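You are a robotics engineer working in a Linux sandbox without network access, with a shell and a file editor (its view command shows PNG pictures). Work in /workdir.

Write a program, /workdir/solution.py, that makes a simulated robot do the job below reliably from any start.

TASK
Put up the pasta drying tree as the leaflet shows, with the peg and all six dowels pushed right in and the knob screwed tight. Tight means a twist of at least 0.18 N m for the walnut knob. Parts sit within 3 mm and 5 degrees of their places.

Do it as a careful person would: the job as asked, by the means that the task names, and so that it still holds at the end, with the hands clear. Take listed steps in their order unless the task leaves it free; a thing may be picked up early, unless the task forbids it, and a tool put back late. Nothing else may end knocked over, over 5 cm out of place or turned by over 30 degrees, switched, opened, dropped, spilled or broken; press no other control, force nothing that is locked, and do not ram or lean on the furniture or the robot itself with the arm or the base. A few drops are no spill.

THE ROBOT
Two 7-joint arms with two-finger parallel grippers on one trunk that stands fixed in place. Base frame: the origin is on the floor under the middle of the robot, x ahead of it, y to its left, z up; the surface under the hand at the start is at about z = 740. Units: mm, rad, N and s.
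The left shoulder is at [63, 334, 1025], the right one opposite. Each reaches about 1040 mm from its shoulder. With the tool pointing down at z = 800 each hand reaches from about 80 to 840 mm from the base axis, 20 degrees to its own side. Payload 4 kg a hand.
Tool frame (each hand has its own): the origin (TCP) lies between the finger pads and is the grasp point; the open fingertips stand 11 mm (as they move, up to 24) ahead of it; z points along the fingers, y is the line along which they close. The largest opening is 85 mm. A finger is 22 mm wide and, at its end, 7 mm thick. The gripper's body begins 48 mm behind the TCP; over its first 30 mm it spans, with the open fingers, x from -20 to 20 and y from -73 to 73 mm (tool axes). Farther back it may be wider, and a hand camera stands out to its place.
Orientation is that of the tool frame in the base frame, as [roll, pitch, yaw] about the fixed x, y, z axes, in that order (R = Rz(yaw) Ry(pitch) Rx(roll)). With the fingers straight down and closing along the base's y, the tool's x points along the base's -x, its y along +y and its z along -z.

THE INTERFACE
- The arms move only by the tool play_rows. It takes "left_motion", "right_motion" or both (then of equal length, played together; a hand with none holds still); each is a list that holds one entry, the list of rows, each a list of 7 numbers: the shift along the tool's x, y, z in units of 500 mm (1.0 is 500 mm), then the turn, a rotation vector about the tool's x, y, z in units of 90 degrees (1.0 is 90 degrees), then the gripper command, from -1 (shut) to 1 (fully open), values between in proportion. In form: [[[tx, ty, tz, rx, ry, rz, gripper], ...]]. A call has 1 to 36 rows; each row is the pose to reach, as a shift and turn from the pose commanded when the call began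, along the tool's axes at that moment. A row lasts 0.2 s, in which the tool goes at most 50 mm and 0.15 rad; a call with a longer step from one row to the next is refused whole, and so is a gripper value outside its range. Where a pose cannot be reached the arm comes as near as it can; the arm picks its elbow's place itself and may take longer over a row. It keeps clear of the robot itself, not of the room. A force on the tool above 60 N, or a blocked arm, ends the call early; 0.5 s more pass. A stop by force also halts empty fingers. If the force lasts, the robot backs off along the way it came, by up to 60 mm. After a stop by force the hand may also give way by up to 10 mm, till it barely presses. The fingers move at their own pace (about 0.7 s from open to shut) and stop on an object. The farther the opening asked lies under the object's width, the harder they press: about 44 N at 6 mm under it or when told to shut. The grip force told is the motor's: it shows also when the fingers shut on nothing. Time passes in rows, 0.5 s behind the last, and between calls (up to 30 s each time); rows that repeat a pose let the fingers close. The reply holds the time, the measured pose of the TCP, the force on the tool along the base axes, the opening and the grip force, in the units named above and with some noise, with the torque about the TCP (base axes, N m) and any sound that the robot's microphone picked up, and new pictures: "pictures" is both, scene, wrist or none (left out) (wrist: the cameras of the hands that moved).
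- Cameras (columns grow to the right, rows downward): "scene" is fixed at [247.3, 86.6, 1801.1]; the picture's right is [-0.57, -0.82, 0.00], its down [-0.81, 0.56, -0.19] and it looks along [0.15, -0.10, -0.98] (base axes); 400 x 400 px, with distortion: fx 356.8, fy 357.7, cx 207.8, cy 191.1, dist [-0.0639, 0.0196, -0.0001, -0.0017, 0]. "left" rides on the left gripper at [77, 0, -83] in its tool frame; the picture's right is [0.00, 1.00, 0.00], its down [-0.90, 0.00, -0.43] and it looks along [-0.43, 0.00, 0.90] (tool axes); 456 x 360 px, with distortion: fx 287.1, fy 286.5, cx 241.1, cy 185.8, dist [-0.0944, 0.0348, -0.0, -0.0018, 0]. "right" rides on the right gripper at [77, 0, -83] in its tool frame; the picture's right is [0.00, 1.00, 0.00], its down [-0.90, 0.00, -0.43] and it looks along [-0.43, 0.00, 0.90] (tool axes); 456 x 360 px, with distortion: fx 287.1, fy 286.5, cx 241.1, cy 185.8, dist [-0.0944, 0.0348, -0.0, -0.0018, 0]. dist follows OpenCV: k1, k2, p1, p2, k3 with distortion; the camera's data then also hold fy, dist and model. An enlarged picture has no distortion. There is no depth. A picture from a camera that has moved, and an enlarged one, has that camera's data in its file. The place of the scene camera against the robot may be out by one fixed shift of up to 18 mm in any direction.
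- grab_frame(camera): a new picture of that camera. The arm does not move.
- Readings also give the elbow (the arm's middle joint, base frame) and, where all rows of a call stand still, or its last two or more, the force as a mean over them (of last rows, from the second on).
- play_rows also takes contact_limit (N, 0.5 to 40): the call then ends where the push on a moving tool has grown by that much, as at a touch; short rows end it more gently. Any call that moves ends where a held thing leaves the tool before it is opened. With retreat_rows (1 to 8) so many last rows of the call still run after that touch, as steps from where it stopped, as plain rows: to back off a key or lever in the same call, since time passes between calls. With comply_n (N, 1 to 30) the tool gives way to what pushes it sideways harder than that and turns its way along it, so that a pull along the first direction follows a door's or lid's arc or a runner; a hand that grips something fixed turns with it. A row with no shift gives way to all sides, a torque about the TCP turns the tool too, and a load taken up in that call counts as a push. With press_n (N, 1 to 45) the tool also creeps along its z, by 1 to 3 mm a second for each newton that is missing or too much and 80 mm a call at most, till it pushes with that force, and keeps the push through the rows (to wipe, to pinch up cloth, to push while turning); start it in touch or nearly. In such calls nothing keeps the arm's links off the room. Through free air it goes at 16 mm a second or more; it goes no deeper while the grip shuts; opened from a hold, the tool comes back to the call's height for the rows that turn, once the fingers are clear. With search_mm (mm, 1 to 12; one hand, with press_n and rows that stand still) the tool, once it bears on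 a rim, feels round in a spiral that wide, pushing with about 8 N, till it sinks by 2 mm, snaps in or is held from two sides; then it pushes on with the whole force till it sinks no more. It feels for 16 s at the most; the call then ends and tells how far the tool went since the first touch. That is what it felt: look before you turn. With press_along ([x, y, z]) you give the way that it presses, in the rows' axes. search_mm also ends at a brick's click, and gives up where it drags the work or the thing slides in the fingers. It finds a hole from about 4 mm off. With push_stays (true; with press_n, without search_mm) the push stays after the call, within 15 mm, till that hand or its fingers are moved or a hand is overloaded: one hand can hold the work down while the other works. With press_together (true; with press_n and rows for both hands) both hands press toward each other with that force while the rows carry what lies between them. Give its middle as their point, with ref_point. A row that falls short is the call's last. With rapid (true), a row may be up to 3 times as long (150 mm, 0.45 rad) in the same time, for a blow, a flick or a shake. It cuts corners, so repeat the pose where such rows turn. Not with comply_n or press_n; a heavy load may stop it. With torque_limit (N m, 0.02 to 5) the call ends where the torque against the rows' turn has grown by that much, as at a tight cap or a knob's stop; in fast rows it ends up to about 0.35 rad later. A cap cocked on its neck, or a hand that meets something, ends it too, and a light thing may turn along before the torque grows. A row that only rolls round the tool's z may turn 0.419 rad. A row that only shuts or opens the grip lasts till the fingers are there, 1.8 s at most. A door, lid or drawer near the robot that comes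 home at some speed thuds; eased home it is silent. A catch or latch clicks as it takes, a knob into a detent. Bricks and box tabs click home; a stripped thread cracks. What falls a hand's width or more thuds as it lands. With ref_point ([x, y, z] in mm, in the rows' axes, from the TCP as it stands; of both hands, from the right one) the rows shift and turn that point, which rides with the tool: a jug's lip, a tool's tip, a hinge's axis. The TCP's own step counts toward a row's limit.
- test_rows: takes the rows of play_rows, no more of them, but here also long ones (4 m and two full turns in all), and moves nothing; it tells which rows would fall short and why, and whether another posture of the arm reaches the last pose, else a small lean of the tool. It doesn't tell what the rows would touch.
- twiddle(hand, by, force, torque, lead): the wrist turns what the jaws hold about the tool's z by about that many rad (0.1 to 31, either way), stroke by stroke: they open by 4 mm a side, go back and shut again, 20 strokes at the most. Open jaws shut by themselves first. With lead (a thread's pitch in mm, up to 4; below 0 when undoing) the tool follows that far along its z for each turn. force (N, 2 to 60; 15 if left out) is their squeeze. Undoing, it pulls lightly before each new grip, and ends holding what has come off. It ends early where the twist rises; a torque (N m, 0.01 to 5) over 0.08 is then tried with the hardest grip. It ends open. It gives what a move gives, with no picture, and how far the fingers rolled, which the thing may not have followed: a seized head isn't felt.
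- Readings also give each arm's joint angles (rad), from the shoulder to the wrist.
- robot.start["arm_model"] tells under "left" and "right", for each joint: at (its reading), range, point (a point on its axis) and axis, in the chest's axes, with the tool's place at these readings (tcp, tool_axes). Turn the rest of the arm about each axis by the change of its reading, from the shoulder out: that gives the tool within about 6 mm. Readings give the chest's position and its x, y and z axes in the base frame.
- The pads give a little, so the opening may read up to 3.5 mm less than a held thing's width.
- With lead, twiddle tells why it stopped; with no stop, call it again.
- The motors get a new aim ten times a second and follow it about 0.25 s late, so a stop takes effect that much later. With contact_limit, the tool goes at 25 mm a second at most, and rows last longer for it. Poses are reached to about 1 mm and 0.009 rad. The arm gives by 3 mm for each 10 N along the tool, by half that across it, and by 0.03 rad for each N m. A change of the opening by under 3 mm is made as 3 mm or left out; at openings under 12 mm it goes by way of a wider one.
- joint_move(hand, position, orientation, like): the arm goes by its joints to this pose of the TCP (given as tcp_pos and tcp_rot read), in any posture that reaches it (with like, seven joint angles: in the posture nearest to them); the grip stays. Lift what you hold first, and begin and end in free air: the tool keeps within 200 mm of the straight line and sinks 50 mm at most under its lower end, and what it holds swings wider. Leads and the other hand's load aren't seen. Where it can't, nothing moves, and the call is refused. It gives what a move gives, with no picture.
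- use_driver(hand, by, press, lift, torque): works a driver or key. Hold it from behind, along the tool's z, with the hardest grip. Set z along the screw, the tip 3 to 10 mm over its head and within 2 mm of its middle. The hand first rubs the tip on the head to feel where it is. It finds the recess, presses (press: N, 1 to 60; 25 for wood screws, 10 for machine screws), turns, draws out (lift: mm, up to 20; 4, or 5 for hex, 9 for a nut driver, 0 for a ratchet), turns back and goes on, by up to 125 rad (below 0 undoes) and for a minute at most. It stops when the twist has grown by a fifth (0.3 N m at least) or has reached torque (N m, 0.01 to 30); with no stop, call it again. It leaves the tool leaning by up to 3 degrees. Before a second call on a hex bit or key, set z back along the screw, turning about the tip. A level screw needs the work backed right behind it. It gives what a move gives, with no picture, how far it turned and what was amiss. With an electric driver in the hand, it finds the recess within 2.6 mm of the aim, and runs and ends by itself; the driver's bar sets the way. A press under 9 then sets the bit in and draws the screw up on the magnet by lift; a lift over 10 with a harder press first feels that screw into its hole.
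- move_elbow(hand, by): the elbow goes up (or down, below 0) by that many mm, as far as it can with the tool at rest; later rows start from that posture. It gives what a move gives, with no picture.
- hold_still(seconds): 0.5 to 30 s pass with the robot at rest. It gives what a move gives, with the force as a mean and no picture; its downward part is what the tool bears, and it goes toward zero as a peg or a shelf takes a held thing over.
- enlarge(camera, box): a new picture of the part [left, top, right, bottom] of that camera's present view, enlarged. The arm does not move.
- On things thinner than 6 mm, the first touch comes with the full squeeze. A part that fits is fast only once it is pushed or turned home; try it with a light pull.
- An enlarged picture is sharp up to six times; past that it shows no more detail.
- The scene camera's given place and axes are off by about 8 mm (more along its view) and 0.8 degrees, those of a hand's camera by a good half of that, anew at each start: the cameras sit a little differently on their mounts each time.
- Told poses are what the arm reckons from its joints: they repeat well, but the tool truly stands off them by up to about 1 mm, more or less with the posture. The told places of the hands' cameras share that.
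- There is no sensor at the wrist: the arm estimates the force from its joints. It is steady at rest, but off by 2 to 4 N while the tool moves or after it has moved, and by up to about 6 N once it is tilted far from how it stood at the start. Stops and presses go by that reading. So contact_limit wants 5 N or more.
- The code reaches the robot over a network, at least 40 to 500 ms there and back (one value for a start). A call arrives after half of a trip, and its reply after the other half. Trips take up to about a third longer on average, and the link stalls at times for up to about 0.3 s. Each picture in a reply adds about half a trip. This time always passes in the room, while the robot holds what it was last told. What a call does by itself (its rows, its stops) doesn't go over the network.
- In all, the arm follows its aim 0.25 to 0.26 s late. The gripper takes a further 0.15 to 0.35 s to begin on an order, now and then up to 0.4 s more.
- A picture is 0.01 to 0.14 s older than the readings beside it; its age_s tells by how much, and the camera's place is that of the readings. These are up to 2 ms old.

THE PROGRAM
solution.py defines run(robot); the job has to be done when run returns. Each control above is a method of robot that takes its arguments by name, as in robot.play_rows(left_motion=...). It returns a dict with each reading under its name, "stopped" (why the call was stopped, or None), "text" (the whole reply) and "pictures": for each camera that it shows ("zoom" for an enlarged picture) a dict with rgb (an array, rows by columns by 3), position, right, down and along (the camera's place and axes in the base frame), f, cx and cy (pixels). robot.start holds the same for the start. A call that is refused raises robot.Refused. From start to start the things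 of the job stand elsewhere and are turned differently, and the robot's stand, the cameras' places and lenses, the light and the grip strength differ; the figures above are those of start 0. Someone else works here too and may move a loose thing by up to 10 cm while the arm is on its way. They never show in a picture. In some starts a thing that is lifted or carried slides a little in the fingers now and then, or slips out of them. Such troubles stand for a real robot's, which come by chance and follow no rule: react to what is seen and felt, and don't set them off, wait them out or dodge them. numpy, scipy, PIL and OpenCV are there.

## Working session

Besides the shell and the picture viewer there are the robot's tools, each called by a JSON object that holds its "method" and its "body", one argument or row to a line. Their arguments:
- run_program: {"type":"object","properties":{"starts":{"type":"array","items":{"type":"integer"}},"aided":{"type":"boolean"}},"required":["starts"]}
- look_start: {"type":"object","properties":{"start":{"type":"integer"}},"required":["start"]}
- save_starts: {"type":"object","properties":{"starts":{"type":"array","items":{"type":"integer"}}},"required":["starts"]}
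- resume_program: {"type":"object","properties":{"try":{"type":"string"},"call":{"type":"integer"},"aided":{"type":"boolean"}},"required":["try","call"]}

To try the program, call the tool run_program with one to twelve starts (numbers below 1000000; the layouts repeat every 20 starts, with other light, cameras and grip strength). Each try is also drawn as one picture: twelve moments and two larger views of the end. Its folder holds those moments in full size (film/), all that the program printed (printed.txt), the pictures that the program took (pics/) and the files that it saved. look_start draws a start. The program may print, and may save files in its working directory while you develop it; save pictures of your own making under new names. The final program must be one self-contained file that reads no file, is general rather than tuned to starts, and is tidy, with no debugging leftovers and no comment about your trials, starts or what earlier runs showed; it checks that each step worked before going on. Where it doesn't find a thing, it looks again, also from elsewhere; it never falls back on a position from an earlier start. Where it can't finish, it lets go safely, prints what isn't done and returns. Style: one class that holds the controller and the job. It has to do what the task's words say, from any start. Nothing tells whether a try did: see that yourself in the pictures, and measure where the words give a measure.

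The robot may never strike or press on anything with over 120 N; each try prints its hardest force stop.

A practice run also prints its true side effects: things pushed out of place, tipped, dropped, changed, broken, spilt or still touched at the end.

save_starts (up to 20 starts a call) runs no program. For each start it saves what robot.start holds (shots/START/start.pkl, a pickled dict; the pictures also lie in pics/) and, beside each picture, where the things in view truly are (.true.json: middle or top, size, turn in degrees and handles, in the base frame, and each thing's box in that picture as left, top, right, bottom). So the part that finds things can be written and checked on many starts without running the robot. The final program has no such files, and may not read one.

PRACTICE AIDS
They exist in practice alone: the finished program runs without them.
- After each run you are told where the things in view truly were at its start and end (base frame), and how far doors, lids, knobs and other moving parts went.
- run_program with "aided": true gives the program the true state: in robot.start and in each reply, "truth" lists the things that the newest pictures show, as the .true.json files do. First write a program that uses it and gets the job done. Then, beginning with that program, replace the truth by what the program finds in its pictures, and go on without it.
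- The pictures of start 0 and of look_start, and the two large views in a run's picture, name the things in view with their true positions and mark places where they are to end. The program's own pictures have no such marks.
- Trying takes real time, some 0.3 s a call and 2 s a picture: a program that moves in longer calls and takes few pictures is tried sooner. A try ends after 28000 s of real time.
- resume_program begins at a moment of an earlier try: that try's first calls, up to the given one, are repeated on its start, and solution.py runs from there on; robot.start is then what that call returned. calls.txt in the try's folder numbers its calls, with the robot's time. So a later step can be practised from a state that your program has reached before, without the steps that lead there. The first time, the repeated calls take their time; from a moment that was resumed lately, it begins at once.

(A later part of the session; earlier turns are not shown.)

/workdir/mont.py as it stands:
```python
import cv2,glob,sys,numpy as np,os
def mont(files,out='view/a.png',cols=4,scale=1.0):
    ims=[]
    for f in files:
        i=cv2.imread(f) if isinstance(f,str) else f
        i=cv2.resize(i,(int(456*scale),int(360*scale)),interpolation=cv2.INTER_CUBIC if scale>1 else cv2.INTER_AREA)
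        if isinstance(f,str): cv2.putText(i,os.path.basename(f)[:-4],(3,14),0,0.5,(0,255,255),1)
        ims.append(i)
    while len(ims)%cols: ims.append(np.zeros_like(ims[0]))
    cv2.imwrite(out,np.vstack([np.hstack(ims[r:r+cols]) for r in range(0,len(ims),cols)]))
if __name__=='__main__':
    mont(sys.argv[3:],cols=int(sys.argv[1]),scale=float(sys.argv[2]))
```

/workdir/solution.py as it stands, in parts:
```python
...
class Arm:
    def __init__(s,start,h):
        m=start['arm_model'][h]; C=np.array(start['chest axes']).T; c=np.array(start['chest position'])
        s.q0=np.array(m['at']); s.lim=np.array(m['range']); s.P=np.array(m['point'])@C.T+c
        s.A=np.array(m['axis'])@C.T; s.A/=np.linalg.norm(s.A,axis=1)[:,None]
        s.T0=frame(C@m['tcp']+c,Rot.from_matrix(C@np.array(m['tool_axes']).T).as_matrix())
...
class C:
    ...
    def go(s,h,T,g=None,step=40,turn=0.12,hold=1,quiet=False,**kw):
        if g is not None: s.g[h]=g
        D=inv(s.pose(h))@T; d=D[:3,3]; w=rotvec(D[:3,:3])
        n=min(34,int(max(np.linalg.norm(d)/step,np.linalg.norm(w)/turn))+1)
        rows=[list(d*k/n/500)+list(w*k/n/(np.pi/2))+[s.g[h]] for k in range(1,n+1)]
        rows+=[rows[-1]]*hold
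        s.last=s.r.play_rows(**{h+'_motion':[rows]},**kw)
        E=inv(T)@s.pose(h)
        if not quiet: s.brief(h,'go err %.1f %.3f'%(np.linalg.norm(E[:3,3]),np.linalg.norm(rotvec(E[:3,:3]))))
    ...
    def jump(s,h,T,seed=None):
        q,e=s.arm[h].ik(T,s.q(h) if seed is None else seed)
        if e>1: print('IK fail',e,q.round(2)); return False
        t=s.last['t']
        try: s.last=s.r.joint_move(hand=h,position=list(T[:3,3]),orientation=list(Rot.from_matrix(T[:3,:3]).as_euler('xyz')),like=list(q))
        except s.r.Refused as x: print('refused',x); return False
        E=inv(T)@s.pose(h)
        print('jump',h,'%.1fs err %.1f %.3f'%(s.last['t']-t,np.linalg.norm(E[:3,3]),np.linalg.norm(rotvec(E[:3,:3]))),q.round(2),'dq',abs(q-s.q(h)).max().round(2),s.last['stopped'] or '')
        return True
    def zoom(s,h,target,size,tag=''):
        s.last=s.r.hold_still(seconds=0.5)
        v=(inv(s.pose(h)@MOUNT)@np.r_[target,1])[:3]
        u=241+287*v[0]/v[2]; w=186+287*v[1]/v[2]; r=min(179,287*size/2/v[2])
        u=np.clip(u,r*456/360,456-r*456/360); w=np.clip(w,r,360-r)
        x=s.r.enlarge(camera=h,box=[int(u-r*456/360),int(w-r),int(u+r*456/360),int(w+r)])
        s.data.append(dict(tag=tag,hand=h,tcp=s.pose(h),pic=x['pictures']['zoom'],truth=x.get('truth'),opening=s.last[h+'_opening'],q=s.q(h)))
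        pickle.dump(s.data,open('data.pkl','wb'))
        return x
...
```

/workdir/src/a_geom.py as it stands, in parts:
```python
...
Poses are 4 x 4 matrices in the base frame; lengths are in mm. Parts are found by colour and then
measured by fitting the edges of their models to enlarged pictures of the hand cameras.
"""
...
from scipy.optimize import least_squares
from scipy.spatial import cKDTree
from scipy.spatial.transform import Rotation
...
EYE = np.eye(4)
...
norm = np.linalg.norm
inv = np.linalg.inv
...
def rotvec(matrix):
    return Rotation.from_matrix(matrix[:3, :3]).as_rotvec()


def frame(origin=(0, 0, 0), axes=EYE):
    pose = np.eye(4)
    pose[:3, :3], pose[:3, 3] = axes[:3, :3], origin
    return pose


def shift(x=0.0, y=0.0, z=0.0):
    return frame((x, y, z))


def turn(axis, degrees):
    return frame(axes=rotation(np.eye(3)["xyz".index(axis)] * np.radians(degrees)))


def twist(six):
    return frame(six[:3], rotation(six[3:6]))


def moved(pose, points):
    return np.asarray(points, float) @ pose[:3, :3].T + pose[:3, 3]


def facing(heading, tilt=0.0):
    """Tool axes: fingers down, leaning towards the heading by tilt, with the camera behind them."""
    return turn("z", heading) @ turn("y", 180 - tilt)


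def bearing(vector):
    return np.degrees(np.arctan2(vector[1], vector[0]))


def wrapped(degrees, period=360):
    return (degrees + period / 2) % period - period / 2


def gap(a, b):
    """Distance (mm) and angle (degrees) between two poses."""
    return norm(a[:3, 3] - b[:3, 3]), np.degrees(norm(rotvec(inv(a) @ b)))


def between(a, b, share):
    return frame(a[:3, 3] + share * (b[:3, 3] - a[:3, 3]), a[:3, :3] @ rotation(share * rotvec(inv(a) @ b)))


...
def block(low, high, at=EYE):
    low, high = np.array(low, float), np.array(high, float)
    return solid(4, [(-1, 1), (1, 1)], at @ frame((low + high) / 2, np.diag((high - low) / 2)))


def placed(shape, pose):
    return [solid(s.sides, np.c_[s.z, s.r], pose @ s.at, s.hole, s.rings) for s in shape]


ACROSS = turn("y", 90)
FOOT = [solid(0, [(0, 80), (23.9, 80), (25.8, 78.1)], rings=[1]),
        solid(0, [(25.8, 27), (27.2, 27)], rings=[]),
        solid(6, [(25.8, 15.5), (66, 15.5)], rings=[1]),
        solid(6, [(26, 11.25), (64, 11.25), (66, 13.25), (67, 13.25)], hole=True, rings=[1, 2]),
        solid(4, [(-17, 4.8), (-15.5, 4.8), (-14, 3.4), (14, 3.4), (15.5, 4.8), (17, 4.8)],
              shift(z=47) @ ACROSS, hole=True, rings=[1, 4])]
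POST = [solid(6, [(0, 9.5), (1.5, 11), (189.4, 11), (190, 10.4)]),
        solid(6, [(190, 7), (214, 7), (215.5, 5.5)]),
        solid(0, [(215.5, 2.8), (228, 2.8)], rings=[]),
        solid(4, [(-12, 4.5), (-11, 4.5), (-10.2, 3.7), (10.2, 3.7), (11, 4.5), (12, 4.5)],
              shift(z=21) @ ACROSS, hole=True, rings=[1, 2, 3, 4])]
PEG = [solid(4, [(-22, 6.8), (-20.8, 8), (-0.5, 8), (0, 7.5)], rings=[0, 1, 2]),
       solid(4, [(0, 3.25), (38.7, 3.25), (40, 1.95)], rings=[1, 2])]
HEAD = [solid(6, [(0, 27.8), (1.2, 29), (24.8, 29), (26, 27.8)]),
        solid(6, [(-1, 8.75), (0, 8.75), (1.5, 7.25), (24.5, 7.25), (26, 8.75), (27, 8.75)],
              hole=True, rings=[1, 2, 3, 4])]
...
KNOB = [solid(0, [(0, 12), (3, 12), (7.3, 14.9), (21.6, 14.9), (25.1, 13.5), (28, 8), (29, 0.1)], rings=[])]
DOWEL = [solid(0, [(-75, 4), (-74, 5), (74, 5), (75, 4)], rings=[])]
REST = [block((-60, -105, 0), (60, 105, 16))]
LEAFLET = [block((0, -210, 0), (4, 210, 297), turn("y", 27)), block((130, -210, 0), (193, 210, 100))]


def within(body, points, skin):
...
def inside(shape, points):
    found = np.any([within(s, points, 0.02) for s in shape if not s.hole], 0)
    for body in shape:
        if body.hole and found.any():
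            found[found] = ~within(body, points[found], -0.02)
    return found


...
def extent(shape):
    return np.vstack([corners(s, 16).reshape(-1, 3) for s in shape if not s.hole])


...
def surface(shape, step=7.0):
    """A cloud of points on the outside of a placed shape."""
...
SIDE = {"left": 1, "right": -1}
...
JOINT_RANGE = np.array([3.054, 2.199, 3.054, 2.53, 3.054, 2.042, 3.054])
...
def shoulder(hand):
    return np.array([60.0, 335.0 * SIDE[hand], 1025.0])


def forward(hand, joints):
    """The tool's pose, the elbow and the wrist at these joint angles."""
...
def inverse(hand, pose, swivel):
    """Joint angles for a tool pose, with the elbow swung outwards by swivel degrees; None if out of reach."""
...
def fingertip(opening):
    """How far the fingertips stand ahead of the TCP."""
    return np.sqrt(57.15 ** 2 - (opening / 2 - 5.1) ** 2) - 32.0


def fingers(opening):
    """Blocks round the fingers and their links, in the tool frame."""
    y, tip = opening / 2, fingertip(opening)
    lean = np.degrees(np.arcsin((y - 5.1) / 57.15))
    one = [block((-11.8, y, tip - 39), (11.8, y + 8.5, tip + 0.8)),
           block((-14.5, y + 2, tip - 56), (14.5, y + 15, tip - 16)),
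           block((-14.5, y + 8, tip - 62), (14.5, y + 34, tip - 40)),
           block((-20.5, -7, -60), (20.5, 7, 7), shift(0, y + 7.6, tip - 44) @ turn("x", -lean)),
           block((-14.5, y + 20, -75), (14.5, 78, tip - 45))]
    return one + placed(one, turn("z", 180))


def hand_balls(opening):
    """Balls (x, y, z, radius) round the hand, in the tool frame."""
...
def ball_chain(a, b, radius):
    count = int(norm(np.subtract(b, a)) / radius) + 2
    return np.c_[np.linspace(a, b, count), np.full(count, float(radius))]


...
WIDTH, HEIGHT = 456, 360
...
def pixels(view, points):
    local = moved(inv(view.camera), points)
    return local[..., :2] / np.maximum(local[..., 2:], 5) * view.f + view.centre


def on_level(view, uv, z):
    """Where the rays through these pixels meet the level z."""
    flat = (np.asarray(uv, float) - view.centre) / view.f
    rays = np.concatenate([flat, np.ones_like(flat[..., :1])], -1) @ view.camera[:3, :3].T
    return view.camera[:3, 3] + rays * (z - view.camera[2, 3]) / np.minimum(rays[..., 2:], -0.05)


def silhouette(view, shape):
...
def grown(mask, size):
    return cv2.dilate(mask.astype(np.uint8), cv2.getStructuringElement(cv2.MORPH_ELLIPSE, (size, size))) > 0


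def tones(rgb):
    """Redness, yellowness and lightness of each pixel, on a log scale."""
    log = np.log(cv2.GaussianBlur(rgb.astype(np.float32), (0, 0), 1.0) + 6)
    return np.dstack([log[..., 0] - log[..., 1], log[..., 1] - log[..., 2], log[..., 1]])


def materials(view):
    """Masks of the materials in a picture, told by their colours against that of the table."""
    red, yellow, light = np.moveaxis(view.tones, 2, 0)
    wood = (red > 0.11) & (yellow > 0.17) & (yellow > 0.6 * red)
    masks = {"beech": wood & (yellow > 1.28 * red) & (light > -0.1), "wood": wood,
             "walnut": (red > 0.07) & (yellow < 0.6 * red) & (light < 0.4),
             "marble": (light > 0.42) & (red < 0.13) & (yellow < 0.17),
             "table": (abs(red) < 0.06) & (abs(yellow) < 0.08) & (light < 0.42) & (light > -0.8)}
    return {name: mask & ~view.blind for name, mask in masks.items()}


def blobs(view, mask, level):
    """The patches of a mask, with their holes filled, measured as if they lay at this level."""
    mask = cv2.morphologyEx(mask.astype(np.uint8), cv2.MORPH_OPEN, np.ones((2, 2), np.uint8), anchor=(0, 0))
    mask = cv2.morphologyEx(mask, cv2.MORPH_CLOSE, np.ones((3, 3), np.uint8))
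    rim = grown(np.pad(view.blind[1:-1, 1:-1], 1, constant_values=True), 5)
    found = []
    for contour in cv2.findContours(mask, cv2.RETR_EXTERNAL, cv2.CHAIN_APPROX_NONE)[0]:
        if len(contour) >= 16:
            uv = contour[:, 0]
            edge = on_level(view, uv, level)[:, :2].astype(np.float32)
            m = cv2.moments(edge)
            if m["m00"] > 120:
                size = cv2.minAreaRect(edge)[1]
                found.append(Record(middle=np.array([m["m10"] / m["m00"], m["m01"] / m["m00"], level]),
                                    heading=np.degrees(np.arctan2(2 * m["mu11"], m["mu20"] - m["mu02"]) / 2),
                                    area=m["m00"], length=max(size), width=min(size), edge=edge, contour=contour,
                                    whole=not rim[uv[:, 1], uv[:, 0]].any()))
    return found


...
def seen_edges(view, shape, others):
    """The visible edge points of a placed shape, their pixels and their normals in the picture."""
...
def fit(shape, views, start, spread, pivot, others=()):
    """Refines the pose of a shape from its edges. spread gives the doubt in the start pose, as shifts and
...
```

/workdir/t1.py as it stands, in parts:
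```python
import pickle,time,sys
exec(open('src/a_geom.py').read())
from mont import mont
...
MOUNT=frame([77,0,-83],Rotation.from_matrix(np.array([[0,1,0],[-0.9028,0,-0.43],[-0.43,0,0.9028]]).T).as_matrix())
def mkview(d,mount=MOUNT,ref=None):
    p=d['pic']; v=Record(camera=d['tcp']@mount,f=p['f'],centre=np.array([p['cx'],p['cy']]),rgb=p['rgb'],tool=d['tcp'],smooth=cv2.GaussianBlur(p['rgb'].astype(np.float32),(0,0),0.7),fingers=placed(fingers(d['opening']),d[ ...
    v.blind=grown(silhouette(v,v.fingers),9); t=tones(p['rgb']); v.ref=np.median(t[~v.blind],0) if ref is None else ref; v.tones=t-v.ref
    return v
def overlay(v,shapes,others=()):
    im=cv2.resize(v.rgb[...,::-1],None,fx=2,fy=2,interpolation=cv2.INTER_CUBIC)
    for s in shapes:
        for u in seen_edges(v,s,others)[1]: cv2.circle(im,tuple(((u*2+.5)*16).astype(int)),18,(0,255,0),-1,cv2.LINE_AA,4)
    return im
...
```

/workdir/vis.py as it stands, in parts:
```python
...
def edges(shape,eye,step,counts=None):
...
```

View /workdir/view/leaf.png

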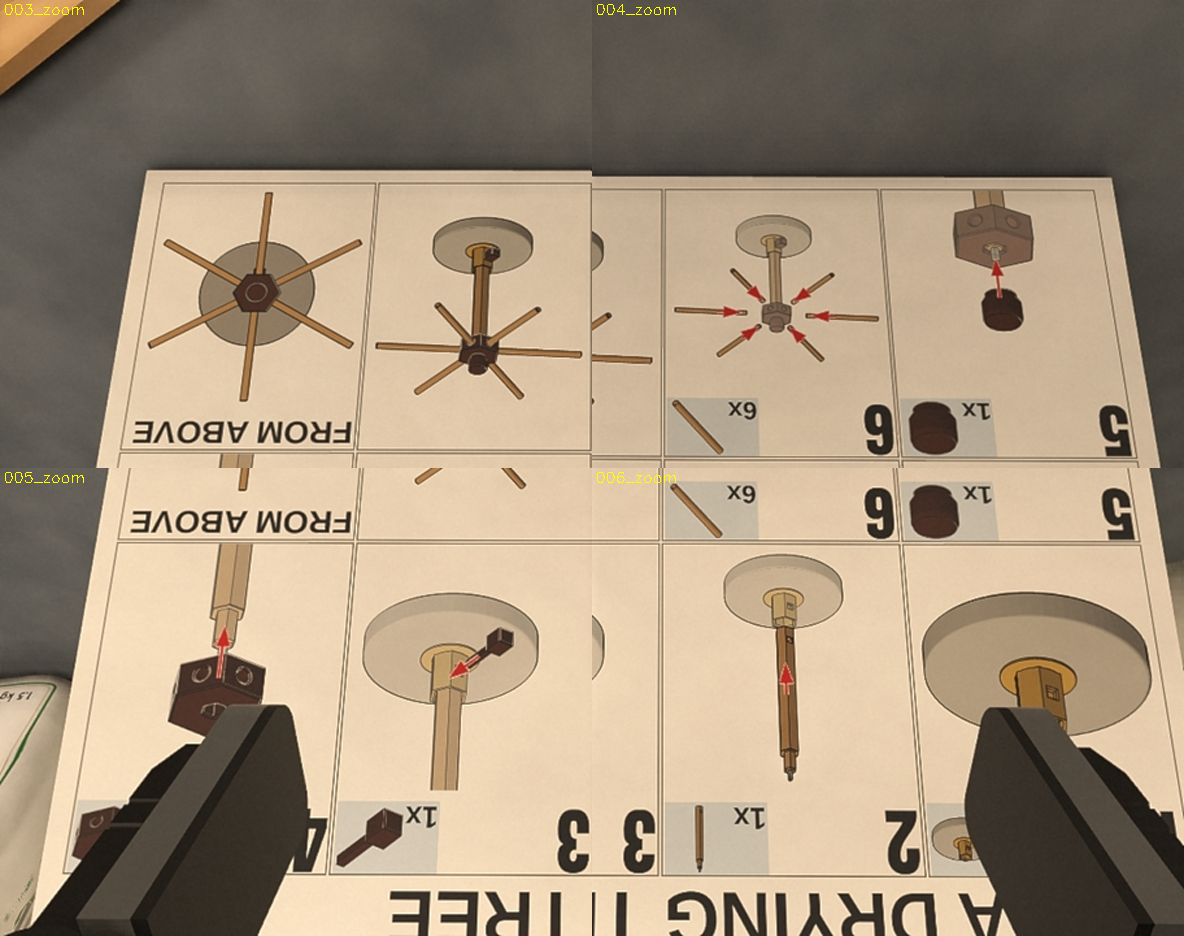

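View /workdir/view/a.png

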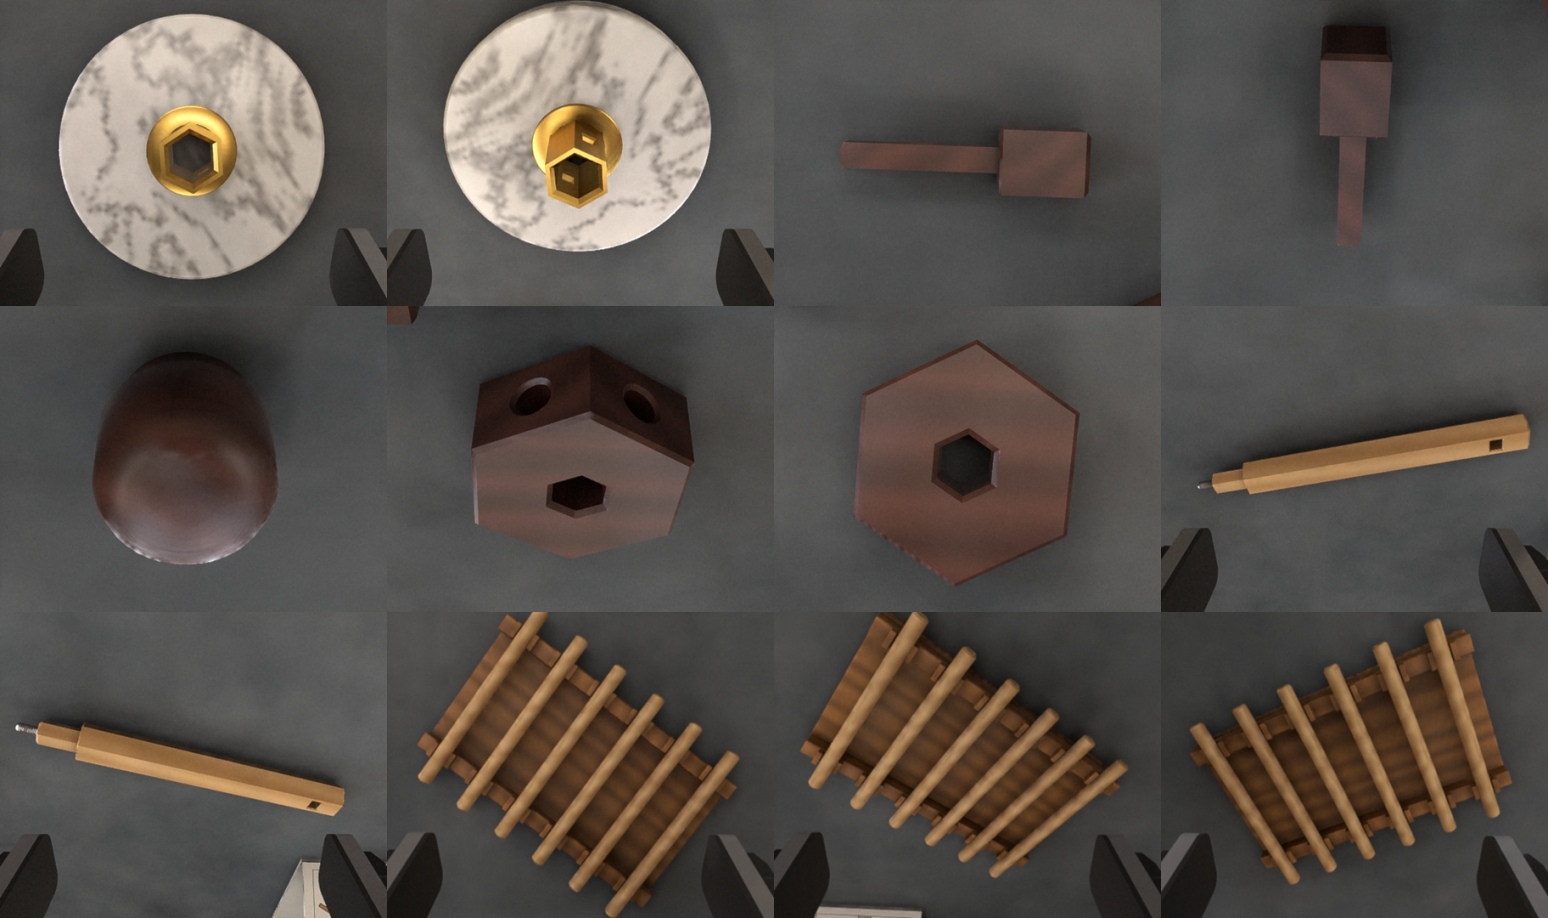

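```bash
cd /workdir && cat > t2.py <<'E'
from t1 import *
def best(shape,views,starts,spread,at,others=()):
    return max((fit(shape,views,s,spread,s@at,others) for s in starts),key=lambda r:r.support)
ims=[]
for s in (3,6,13,16):
    D=pickle.load(open(f'runs/007_start{s}/data.pkl','rb'))
    F=[d for d in D if d['tag']=='marble foot']
    tr=[t for t in F[0]['truth'] if t['name']=='marble foot'][0]
    t0=time.time()
    V=[mkview(d) for d in F]
    pose=frame([tr['centre'][0]+4,tr['centre'][1]-5,740])
    pose=fit(FOOT[:1],V[:1],pose,[10,10,5,.005,.005,.001],pose).pose
    r=best(FOOT[:4],V[:1],[pose@turn('z',a) for a in (0,15,30,45)],[1.5,1.5,2,.01,.01,.12],shift(z=26))
    pose=r.pose
    R=[fit(FOOT[:4],[v],pose,[6,6,5,.012,.012,.04],pose@shift(z=40)) for v in V]
    print(s,[round(r.score,2) for r in R],time.time()-t0)
    seen=[inv(v.camera)@r.pose for v,r in zip(V,R)]
    def res(y):
        foot=frame([y[0],y[1],740])@turn('z',y[2]); o=[y[3:6]/20,y[6:]*40]
        for v,T in zip(V,seen):
            E=inv(foot@shift(z=40))@v.tool@MOUNT@twist(y[3:])@T@shift(z=40)
            o+=[E[:3,3],rotvec(E)*100]
        return np.concatenate(o)
    y=least_squares(res,np.r_[pose[:2,3],bearing(pose[:3,0]),np.zeros(6)]).x
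    print(y[:6],np.degrees(y[6:]),res(y)[6:].reshape(-1,6).std(0),tr['centre'],tr['yaw'])
    M=MOUNT@twist(y[3:])
    sup=[sum(fit(FOOT,[v],r.pose@turn('z',a),[.2,.2,.2,.002,.002,.005],r.pose).support for v,r in zip(V,R)) for a in (0,60,120)]
    print('   hole',np.round(sup),wrapped(y[2]+60*np.argmax(sup)-tr['yaw']-90,180),time.time()-t0)
    ims.append(overlay(V[1],[placed(FOOT,R[1].pose@turn('z',60*np.argmax(sup)))]))
    for d in D[-4:]:
        v=mkview(d,M); name=d['tag']; tr=[t for t in d['truth'] if t['name']==name][0]; c=np.array(tr['centre'],float)+[3,-2,0]; t0=time.time()
        if 'peg' in name: sh=PEG; p=frame(c)@turn('z',tr['yaw']+90+4)@ACROSS@shift(z=-9); mid=[0,0,9]
        if 'knob' in name: sh=KNOB; p=frame([c[0],c[1],740]); mid=[0,0,0]
        if 'head' in name: sh=HEAD; p=frame([c[0],c[1],740])@turn('z',tr['yaw']+30+5); mid=[0,0,0]
        if 'post' in name: sh=POST; p=frame(c)@turn('z',tr['yaw']-90+2)@ACROSS@shift(z=-114); mid=[0,0,114]
        r=fit(sh,[v],p,[4,4,.5,.002,.002,.1],frame(moved(p,mid)))
        print('   ',name,round(r.score,2),moved(r.pose,mid),tr['centre'],'%.2fs'%(time.time()-t0))
        ims.append(overlay(v,[placed(sh,r.pose)]))
mont(ims[:10],cols=5,scale=0.85)
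E
python3 t2.py
```

```text
3 [np.float64(0.84), np.float64(0.88), np.float64(0.92), np.float64(0.95)] 1.3513131141662598
[428.18  50.44  -0.69  -3.14   1.28  11.84] [-0.21 -0.09  0.37] [0.08 0.13 0.16 0.27 0.08 0.16] [429.0, 50.0, 773.0] 89.0
   hole [1275. 1236. 1242.] 0.30856936333088925 2.917881965637207
    walnut peg 0.56 [ 419.77 -280.58  748.09] [420.0, -281.0, 748.0] 0.07s
    walnut knob 0.59 [ 496.24 -163.65  740.  ] [496.0, -163.0, 754.0] 0.03s
    walnut head 0.64 [577.26 -55.79 739.95] [577.0, -56.0, 753.0] 0.23s
    beech post 0.78 [ 697.81 -192.41  751.25] [698.0, -193.0, 751.0] 0.12s
6 [np.float64(0.88), np.float64(0.89), np.float64(0.93), np.float64(0.96)] 1.2391588687896729
[699.19 -56.23  16.37   1.53   3.49  10.73] [-0.06  0.09  0.21] [0.26 0.3  0.15 0.16 0.09 0.16] [698.0, -56.0, 773.0] 46.0
   hole [1311. 1305. 1340.] 0.3662902701088342 2.8288800716400146
    walnut peg 0.81 [ 458.81 -311.4   747.91] [458.0, -311.0, 748.0] 0.08s
    walnut knob 0.57 [ 771.54 -275.69  739.91] [770.0, -274.0, 754.0] 0.03s
    walnut head 0.72 [486.18 -19.27 739.98] [485.0, -19.0, 753.0] 0.19s
    beech post 0.86 [ 640.23 -306.77  751.11] [640.0, -306.0, 751.0] 0.11s
13 [np.float64(0.88), np.float64(0.89), np.float64(0.94), np.float64(0.97)] 1.5024797916412354
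[531.04 109.28  45.37  -1.36  -1.    -4.32] [ 0.   -0.04 -0.2 ] [0.1  0.14 0.11 0.12 0.12 0.11] [531.0, 109.0, 773.0] 75.0
   hole [1289. 1309. 1336.] 0.37106406412280535 3.3448307514190674
    walnut peg 0.84 [484.37 -44.57 748.18] [485.0, -45.0, 748.0] 0.06s
    walnut knob 0.74 [ 628.34 -196.91  739.92] [628.0, -197.0, 754.0] 0.03s
    walnut head 0.82 [ 646.74 -103.58  740.44] [647.0, -104.0, 753.0] 0.20s
    beech post 0.92 [ 569.52 -152.09  751.23] [570.0, -153.0, 751.0] 0.11s
16 [np.float64(0.84), np.float64(0.85), np.float64(0.93)] 1.1118087768554688
[336.73  45.11  45.9    4.08  -1.67 -10.94] [ 0.24 -0.14 -0.16] [0.13 0.08 0.05 0.1  0.09 0.27] [336.0, 45.0, 773.0] -164.0
   hole [880. 892. 865.] -0.09972104601979481 2.4064791202545166
    walnut peg 0.77 [ 309.28 -287.7   747.99] [309.0, -287.0, 748.0] 0.07s
    walnut knob 0.52 [ 382.77 -394.85  739.99] [382.0, -394.0, 754.0] 0.03s
    walnut head 0.69 [500.76 -58.32 740.43] [500.0, -58.0, 753.0] 0.19s
    beech post 0.85 [ 566.77 -304.37  751.26] [567.0, -304.0, 751.0] 0.11s
```

View /workdir/view/a.png

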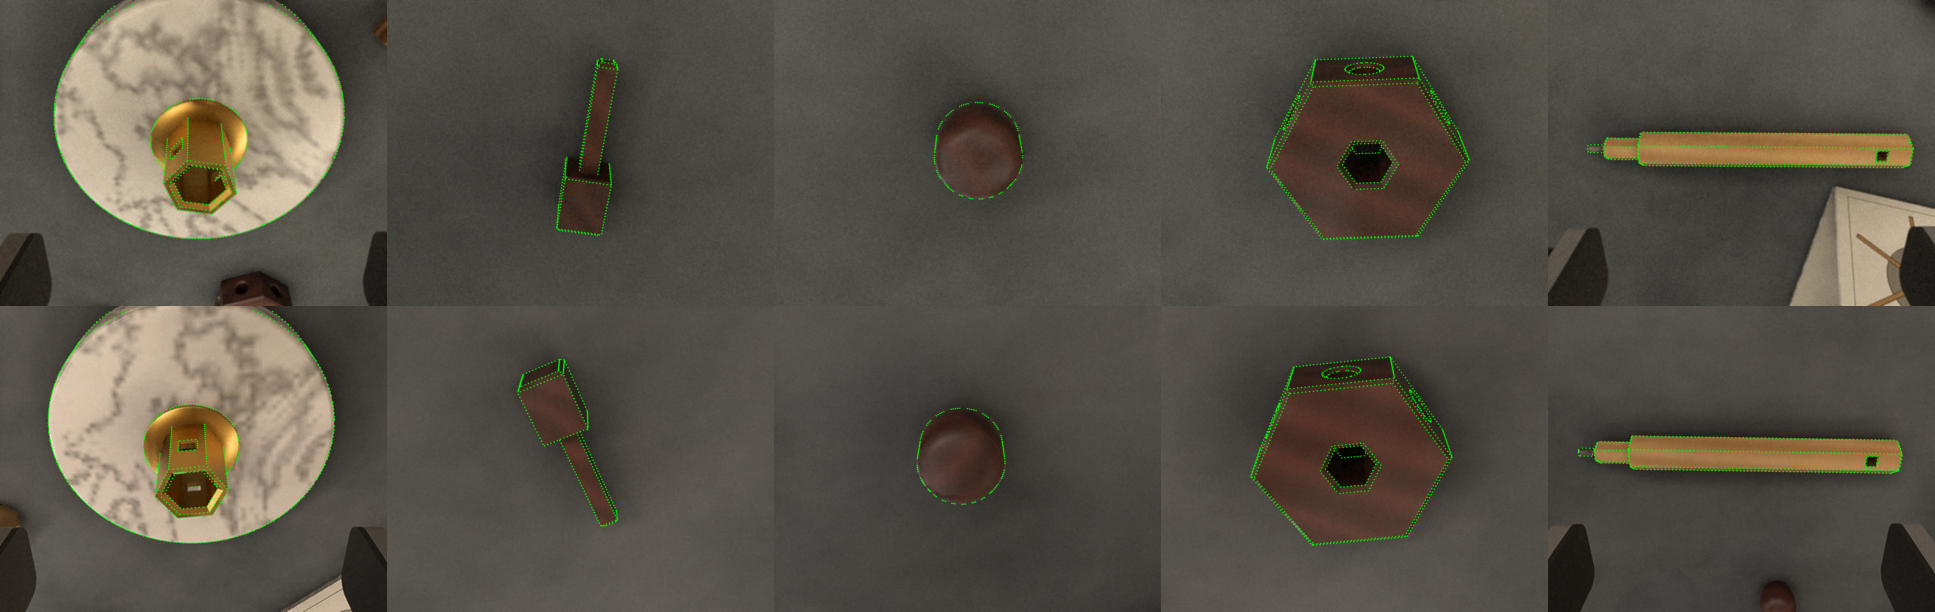

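```bash
cd /workdir && cat > t3.py <<'E'
from t1 import *
ims=[]
for s in (3,6,13,16):
    D=pickle.load(open(f'runs/007_start{s}/data.pkl','rb'))
    v=mkview(D[0]); red,yel,light=np.moveaxis(v.tones,2,0)
    M=materials(v)
    tr=[t for t in D[0]['truth'] if t['name']=='dowel rest'][0]
    c=pixels(v,np.array(tr['centre'],float)).astype(int)
    sl=np.s_[max(c[1]-75,0):c[1]+75,max(c[0]-95,0):c[0]+95]
    d=light-3*(red-0.3)
    ims.append(v.rgb[sl][...,::-1].copy())
    ims.append(cv2.applyColorMap((np.clip((d+1)/2,0,1)*255*M['wood']).astype('uint8'),cv2.COLORMAP_JET)[sl])
    ims.append(np.dstack([M['beech']*255,(M['wood']&(d>0.2))*255,M['wood']*255]).astype('uint8')[sl])
    print(s,v.ref,[(b.middle[:2].round(),round(b.length),round(b.width),round(b.heading)) for b in blobs(v,M['wood']&(d>0.2),761)])
mont(ims,cols=6,scale=0.62)
E
python3 t3.py
```

```text
3 [0.05 0.09 4.42] [(array([688., -86.]), 50, 31, -79), (array([521., 183.]), 150, 11, 7), (array([517., 217.]), 151, 13, 7), (array([512., 250.]), 149, 12, 7), (array([509., 283.]), 150, 13, 7), (array([505., 317.]), 149, 12, 7), (array([500., 350.]), 150, 14, 7), (array([414.,  58.]), 54, 25, 60)]
6 [0.07 0.11 4.39] [(array([698., -76.]), 37, 16, -33), (array([577., 327.]), 151, 14, -29), (array([560., 298.]), 151, 13, -29), (array([544., 268.]), 152, 13, -29), (array([528., 238.]), 150, 13, -29), (array([511., 210.]), 151, 14, -29), (array([495., 180.]), 150, 12, -29)]
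13 [0.04 0.05 4.7 ] [(array([566., -61.]), 46, 30, -82), (array([531.,  98.]), 65, 54, -72), (array([561., 338.]), 154, 15, 10), (array([553., 371.]), 153, 14, 10), (array([549., 405.]), 154, 14, 10), (array([540., 439.]), 154, 14, 10), (array([536., 473.]), 156, 14, 10), (array([514., 504.]), 130, 13, 10)]
16 [-0.05 -0.01  4.74] [(array([503., 400.]), 155, 14, -20), (array([490., 368.]), 155, 13, -20), (array([478., 335.]), 155, 14, -20), (array([467., 302.]), 155, 14, -20), (array([454., 270.]), 155, 15, -20), (array([439., 235.]), 153, 25, -19), (array([332.,  30.]), 73, 50, 70)]
```

View /workdir/view/a.png

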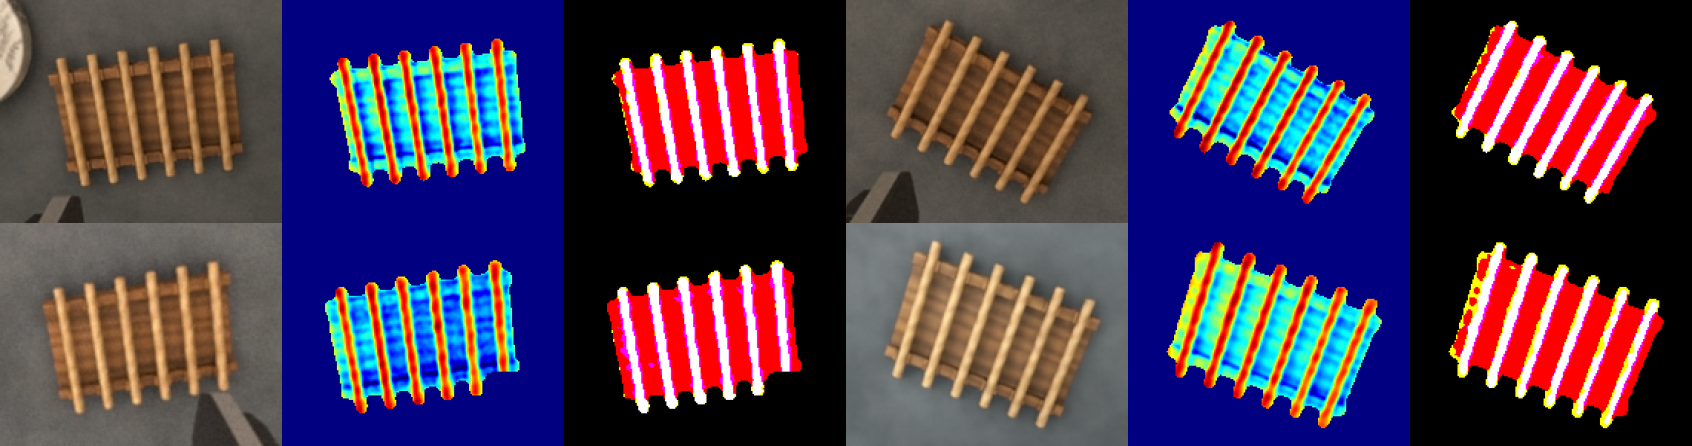

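```bash
cd /workdir && python3 - <<'E'
import re
s=open('src/a_geom.py').read()
s=s.replace('''REST = [block((-60, -105, 0), (60, 105, 16))]
LEAFLET = [block((0, -210, 0), (4, 210, 297), turn("y", 27)), block((130, -210, 0), (193, 210, 100))]
''','''REST = [block((-56, -105, 0), (56, 105, 4))] + [block((x, -105, 4), (x + 12, 105, 16)) for x in (-56, 44)]
''')
s=s.replace("within(s, points, 0.02) for","within(s, points, 0.06) for")
a=s.index('def materials'); b=s.index('def blobs')
s=s[:a]+'''def material(view, name, strictness=0):
    """The mask of a material in a picture, told by its colour against that of the table."""
    red, yellow, light = np.moveaxis(view.tones, 2, 0)
    if name == "walnut":
        mask = (red > 0.07 + 0.025 * strictness) & (yellow < 0.6 * red) & (light < 0.4)
    elif name == "marble":
        mask = (light > 0.42 + 0.1 * strictness) & (red < 0.13) & (yellow < 0.17)
    elif name == "table":
        mask = (abs(red) < 0.07) & (abs(yellow) < 0.09) & (light < 0.42)
    else:
        mask = (red > 0.11) & (yellow > 0.17) & (yellow > 0.6 * red)
        if name == "beech":
            mask &= light - 3 * red > -0.6 + 0.17 * strictness
    return mask & ~view.blind


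'''+s[b:]
s=s.replace('''           block((-14.5, y + 20, -75), (14.5, 78, tip - 45))]''','''           block((-14.5, y + 20, -75), (14.5, 56 + y / 2, tip - 45))]''')
s=s.replace('''                found.append(Record(middle=np.array([m["m10"] / m["m00"], m["m01"] / m["m00"], level]),''','''                patch = cv2.drawContours(np.zeros_like(mask), [contour], 0, 1, -1) > 0
                found.append(Record(middle=np.array([m["m10"] / m["m00"], m["m01"] / m["m00"], level]),''')
s=s.replace("edge=edge, contour=contour,","edge=edge, patch=patch,")
s+='''

def centroid(mask):
    m = cv2.moments(mask.astype(np.uint8))
    return np.array([m["m10"], m["m01"]]) / max(m["m00"], 1)


def guesses(view, blob, part):
    """The ways that a part could lie to make this patch, with their overlaps, the best first."""
    found, middle = [], centroid(blob.patch)
    for lie, headings in part.lies:
        level = TABLE + moved(lie, part.middle)[2]
        spot = on_level(view, middle, level)
        for heading in headings:
            pose = shift(*spot[:2], TABLE) @ turn("z", blob.heading + heading) @ lie
            drawn = (silhouette(view, placed(part.shape, pose)) > 0) & ~view.blind
            pose = frame(spot - on_level(view, centroid(drawn), level)) @ pose
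            drawn = (silhouette(view, placed(part.shape, pose)) > 0) & ~view.blind
            found.append(Record(pose=pose, overlap=(drawn & blob.patch).sum() / (drawn | blob.patch).sum()))
    return sorted(found, key=lambda guess: -guess.overlap)


# ---------------------------------------------------------------- the parts

TABLE = 740.0
FLIP = turn("x", 180)
SIXTHS = [turn("z", 60 * k) for k in range(6)]
HALVES = SIXTHS[::3]


def grip(at, heading, tilt, width, beyond):
    """The tool's pose on a part, with the fingertips standing `beyond` past the origin of `at`."""
    return Record(pose=at @ facing(heading, tilt) @ shift(z=beyond - fingertip(width)), width=width)


def lying(height, middle):
    return shift(z=height) @ ACROSS @ shift(z=-middle)


def part(shape, colour, middle, length, width, lies, grips, lead=EYE, depth=0.0):
    """length and width bound its patch in a picture; lies are its poses at rest, with the headings worth
    trying; lead is the frame of the end that goes in first, and depth how far it goes in."""
    cloud = surface(shape, 5.0)
    skin = cloud[np.unique((cloud // 14).astype(int), axis=0, return_index=True)[1]]
    return Record(shape=shape, colour=colour, middle=np.array([0, 0, middle]), length=length, width=width,
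                  lies=lies, grips=grips, lead=lead, depth=depth, cloud=cKDTree(cloud), skin=skin)


SIDEWAYS = inv(ACROSS)
PARTS = {
    "foot": part(FOOT, "marble", 26, (145, 195), (135, 185), [(EYE, [0])],
                 [grip(s @ shift(z=44), 90, 0, 31, 0) for s in SIXTHS]),
    "post": part(POST, "beech", 114, (185, 260), (16, 45), [(lying(11, 114), [0, 180])],
                 [grip(s @ shift(z=95) @ SIDEWAYS, 0, -45, 25.4, 2.4) for s in SIXTHS], FLIP, 40),
    "peg": part(PEG, "walnut", 9, (40, 85), (12, 36), [(lying(8, 9), [0, 180])],
                [grip(SIDEWAYS @ shift(-11, 0, -1), 0, 30, 16, 0)], shift(z=40), 40),
    "head": part(HEAD, "walnut", 13, (58, 100), (50, 85), [(EYE, range(0, 60, 10))],
                 [grip(s @ shift(z=6), 90, 0, 58, 0) for s in SIXTHS], FLIP, 25.5),
    "knob": part(KNOB, "walnut", 14, (25, 55), (22, 42), [(EYE, [0])],
                 [grip(s @ shift(z=6), 0, 0, 30, 0) for s in SIXTHS], FLIP, 12),
    "dowel": part(DOWEL, "beech", 0, (130, 175), (5, 19), [(lying(21, 0), [0]), (lying(5, 0), [0])],
                  [grip(SIDEWAYS @ shift(x=-15), 180, -45, 10, 8.5)], shift(z=75), 18),
    "rest": part(REST, "wood", 10, (190, 245), (105, 185), [(EYE, [90])], []),
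}
'''
open('src/a_geom.py','w').write(s)
E
cat > build.py <<'E'
import sys
parts=['src/a_geom.py','src/b_job.py']
if 'final' not in sys.argv: parts.append('src/debug.py')
parts+= [a for a in sys.argv[1:] if a.endswith('.py')]
open('solution.py','w').write('\n\n'.join(open(p).read() for p in parts))
exec(compile(open('solution.py').read(),'solution.py','exec'),{'__name__':'x'})
print('built',parts)
E
cat > src/b_job.py <<'E'
# ---------------------------------------------------------------- the job

OTHER = {"left": "right", "right": "left"}
PARK = {"left": shift(290, 420, 1130) @ facing(120), "right": shift(290, -440, 1130) @ facing(-120)}
LOOKOUTS = {"left": [shift(470, 330, 1100) @ facing(0, -12), shift(480, 60, 1100) @ facing(0, -12),
                     shift(470, 330, 1120) @ facing(90, -25), shift(520, 250, 1120) @ facing(180, -25)],
            "right": [shift(450, -60, 1100) @ facing(0, -12), shift(450, -320, 1100) @ facing(0, -12),
                      shift(560, -300, 1120) @ facing(-90, -25), shift(480, -40, 1120) @ facing(-180, -25),
                      shift(380, -330, 1120) @ facing(-180, -25), shift(480, 60, 1120) @ facing(-260, -20)]}
RISES = sorted(((a, b) for a in (0, 50, 120, 200, 300) for b in (0, 50, 120, 200, 300)), key=sum)
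TRUNK = ball_chain((-30, 0, 600), (-30, 0, 1100), 150)
DOWELS = [f"dowel {k}" for k in range(1, 7)]
ON_TABLE = [3, 3, 0.7, 0.004, 0.004, 0.1]
IN_FINGERS = [2.5, 0.6, 2.5, 0.008, 0.06, 0.008]
TREE_SPOT, PEG_HEADING, DOWEL_SIDE = np.array([480.0, 0.0]), 115.0, 105.0
GOOD_FIT = 0.4


def kind(name):
    return PARTS[name.split()[0]]


class DryingTree:
    """The controller and the job. A step that goes wrong raises RuntimeError, and is then tried anew."""

    def __init__(self, robot):
        self.robot, self.reading = robot, robot.start
        self.lens, self.mount, self.table_tone = {}, {}, {}
        for hand in SIDE:
            picture = robot.start["pictures"][hand]
            axes = Rotation.from_matrix(np.c_[picture["right"], picture["down"], picture["along"]]).as_matrix()
            self.mount[hand] = inv(self.tool(hand)) @ frame(picture["position"], axes)
            self.lens[hand] = picture["f"], np.array([picture["cx"], picture["cy"]])
        self.asked = {hand: 85.0 for hand in SIDE}
        self.load = {hand: None for hand in SIDE}
        self.where = {}
        self.tree = ["foot"]
        self.backdrop = np.array([[2000.0, 0, 0]])
        self.surveys = []

    # ------------------------------------------------------------ readings and plain moves

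    def tool(self, hand):
        axes = Rotation.from_euler("xyz", self.reading[f"{hand}_tcp_rot"]).as_matrix()
        return frame(self.reading[f"{hand}_tcp_pos"], axes)

    def joints(self, hand):
        return np.array(self.reading[f"{hand}_joint angles"])

    def opening(self, hand):
        return self.reading[f"{hand}_opening"]

    def force(self, hand):
        return np.array(self.reading[f"{hand}_wrist_force"])

    def order(self, control, **arguments):
        """Makes a call, keeps track of what the hands carry, and tells why the call stopped early, if it did."""
        try:
            self.reading = getattr(self.robot, control)(**arguments)
        except self.robot.Refused as refusal:
            raise RuntimeError(f"{control} was refused: {refusal}") from None
        for hand, load in self.load.items():
            if load:
                self.where[load.name] = self.tool(hand) @ load.pose
                if self.opening(hand) < 0.5 * load.width:
                    self.load[hand] = None
                    raise RuntimeError(f"the {load.name} has left the fingers")
        return self.reading["stopped"]

    def play(self, hand, rows, **options):
        """Plays rows of shifts (mm) and turns (rad) in the tool's axes."""
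        rows = np.c_[np.array(rows) / ([500] * 3 + [np.pi / 2] * 3), [self.asked[hand] / 42.5 - 1] * len(rows)]
        return self.order("play_rows", **{f"{hand}_motion": [rows.tolist()]}, **options)

    def glide(self, hand, pose, step=25.0, **options):
        """Goes straight to a pose."""
        change = inv(self.tool(hand)) @ pose
        row = np.r_[change[:3, 3], rotvec(change)]
        count = min(35, int(max(norm(row[:3]) / step, norm(row[3:]) / 0.1)) + 1)
        return self.play(hand, np.minimum(np.arange(1, count + 2) / count, 1)[:, None] * row, **options)

    def set_fingers(self, hand, opening):
        self.asked[hand] = min(opening, 85.0)
        self.play(hand, np.zeros((2, 6)))

    # ------------------------------------------------------------ planned moves

    @staticmethod
    def posture(hand, pose):
        """The most comfortable joint angles for a pose, with their cost; None if it is out of reach."""
        found = []
        for swivel in range(-5, 80, 10):
            joints = inverse(hand, pose, swivel)
            if joints is not None and (JOINT_RANGE - abs(joints)).min() > 0.08:
                strain = np.clip(0.5 - (JOINT_RANGE - abs(joints)), 0, None)
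                cost = ((swivel - 25) / 60) ** 2 + 8 * strain @ strain + 5 * max(0.7 - abs(joints[3]), 0)
                found.append(Record(joints=joints, cost=cost))
        return min(found, key=lambda p: p.cost, default=None)

    def arm_balls(self, hand, joints, opening, tool=None):
        reckoned, elbow, wrist = forward(hand, joints)
        tool, balls = reckoned if tool is None else tool, hand_balls(opening)
        balls[:, :3] = moved(tool, balls[:, :3])
        balls = [balls, ball_chain((shoulder(hand) + elbow) / 2, elbow, 58), ball_chain(elbow, wrist, 52)]
        if self.load[hand]:
            skin = moved(tool @ self.load[hand].pose, kind(self.load[hand].name).skin)
            balls.append(np.c_[skin, np.zeros(len(skin))])
        return np.vstack(balls)

    def room(self, hand, bodies, skip=(), alone=False):
        """The clearance of each of these sets of balls from all that is known, up to 60 mm."""
        balls = np.vstack(bodies)
        points, radii = balls[:, :3], balls[:, 3]
        wall = max(590, self.where["rest"][1, 3] + 250 if "rest" in self.where else 0)
        gaps = np.min([points[:, 2] - TABLE, wall - points[:, 1], 1000 - points[:, 0]], 0)
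        clouds = [(EYE, cKDTree(self.backdrop))]
        carried = self.load[hand].name if self.load[hand] else None
        clouds += [(pose, kind(name).cloud) for name, pose in self.where.items() if name not in (carried, *skip)]
        for pose, cloud in clouds:
            gaps = np.minimum(gaps, cloud.query(moved(inv(pose), points), distance_upper_bound=120)[0])
        other = OTHER[hand]
        near = TRUNK if alone else np.vstack([TRUNK, self.arm_balls(other, self.joints(other), self.opening(other))])
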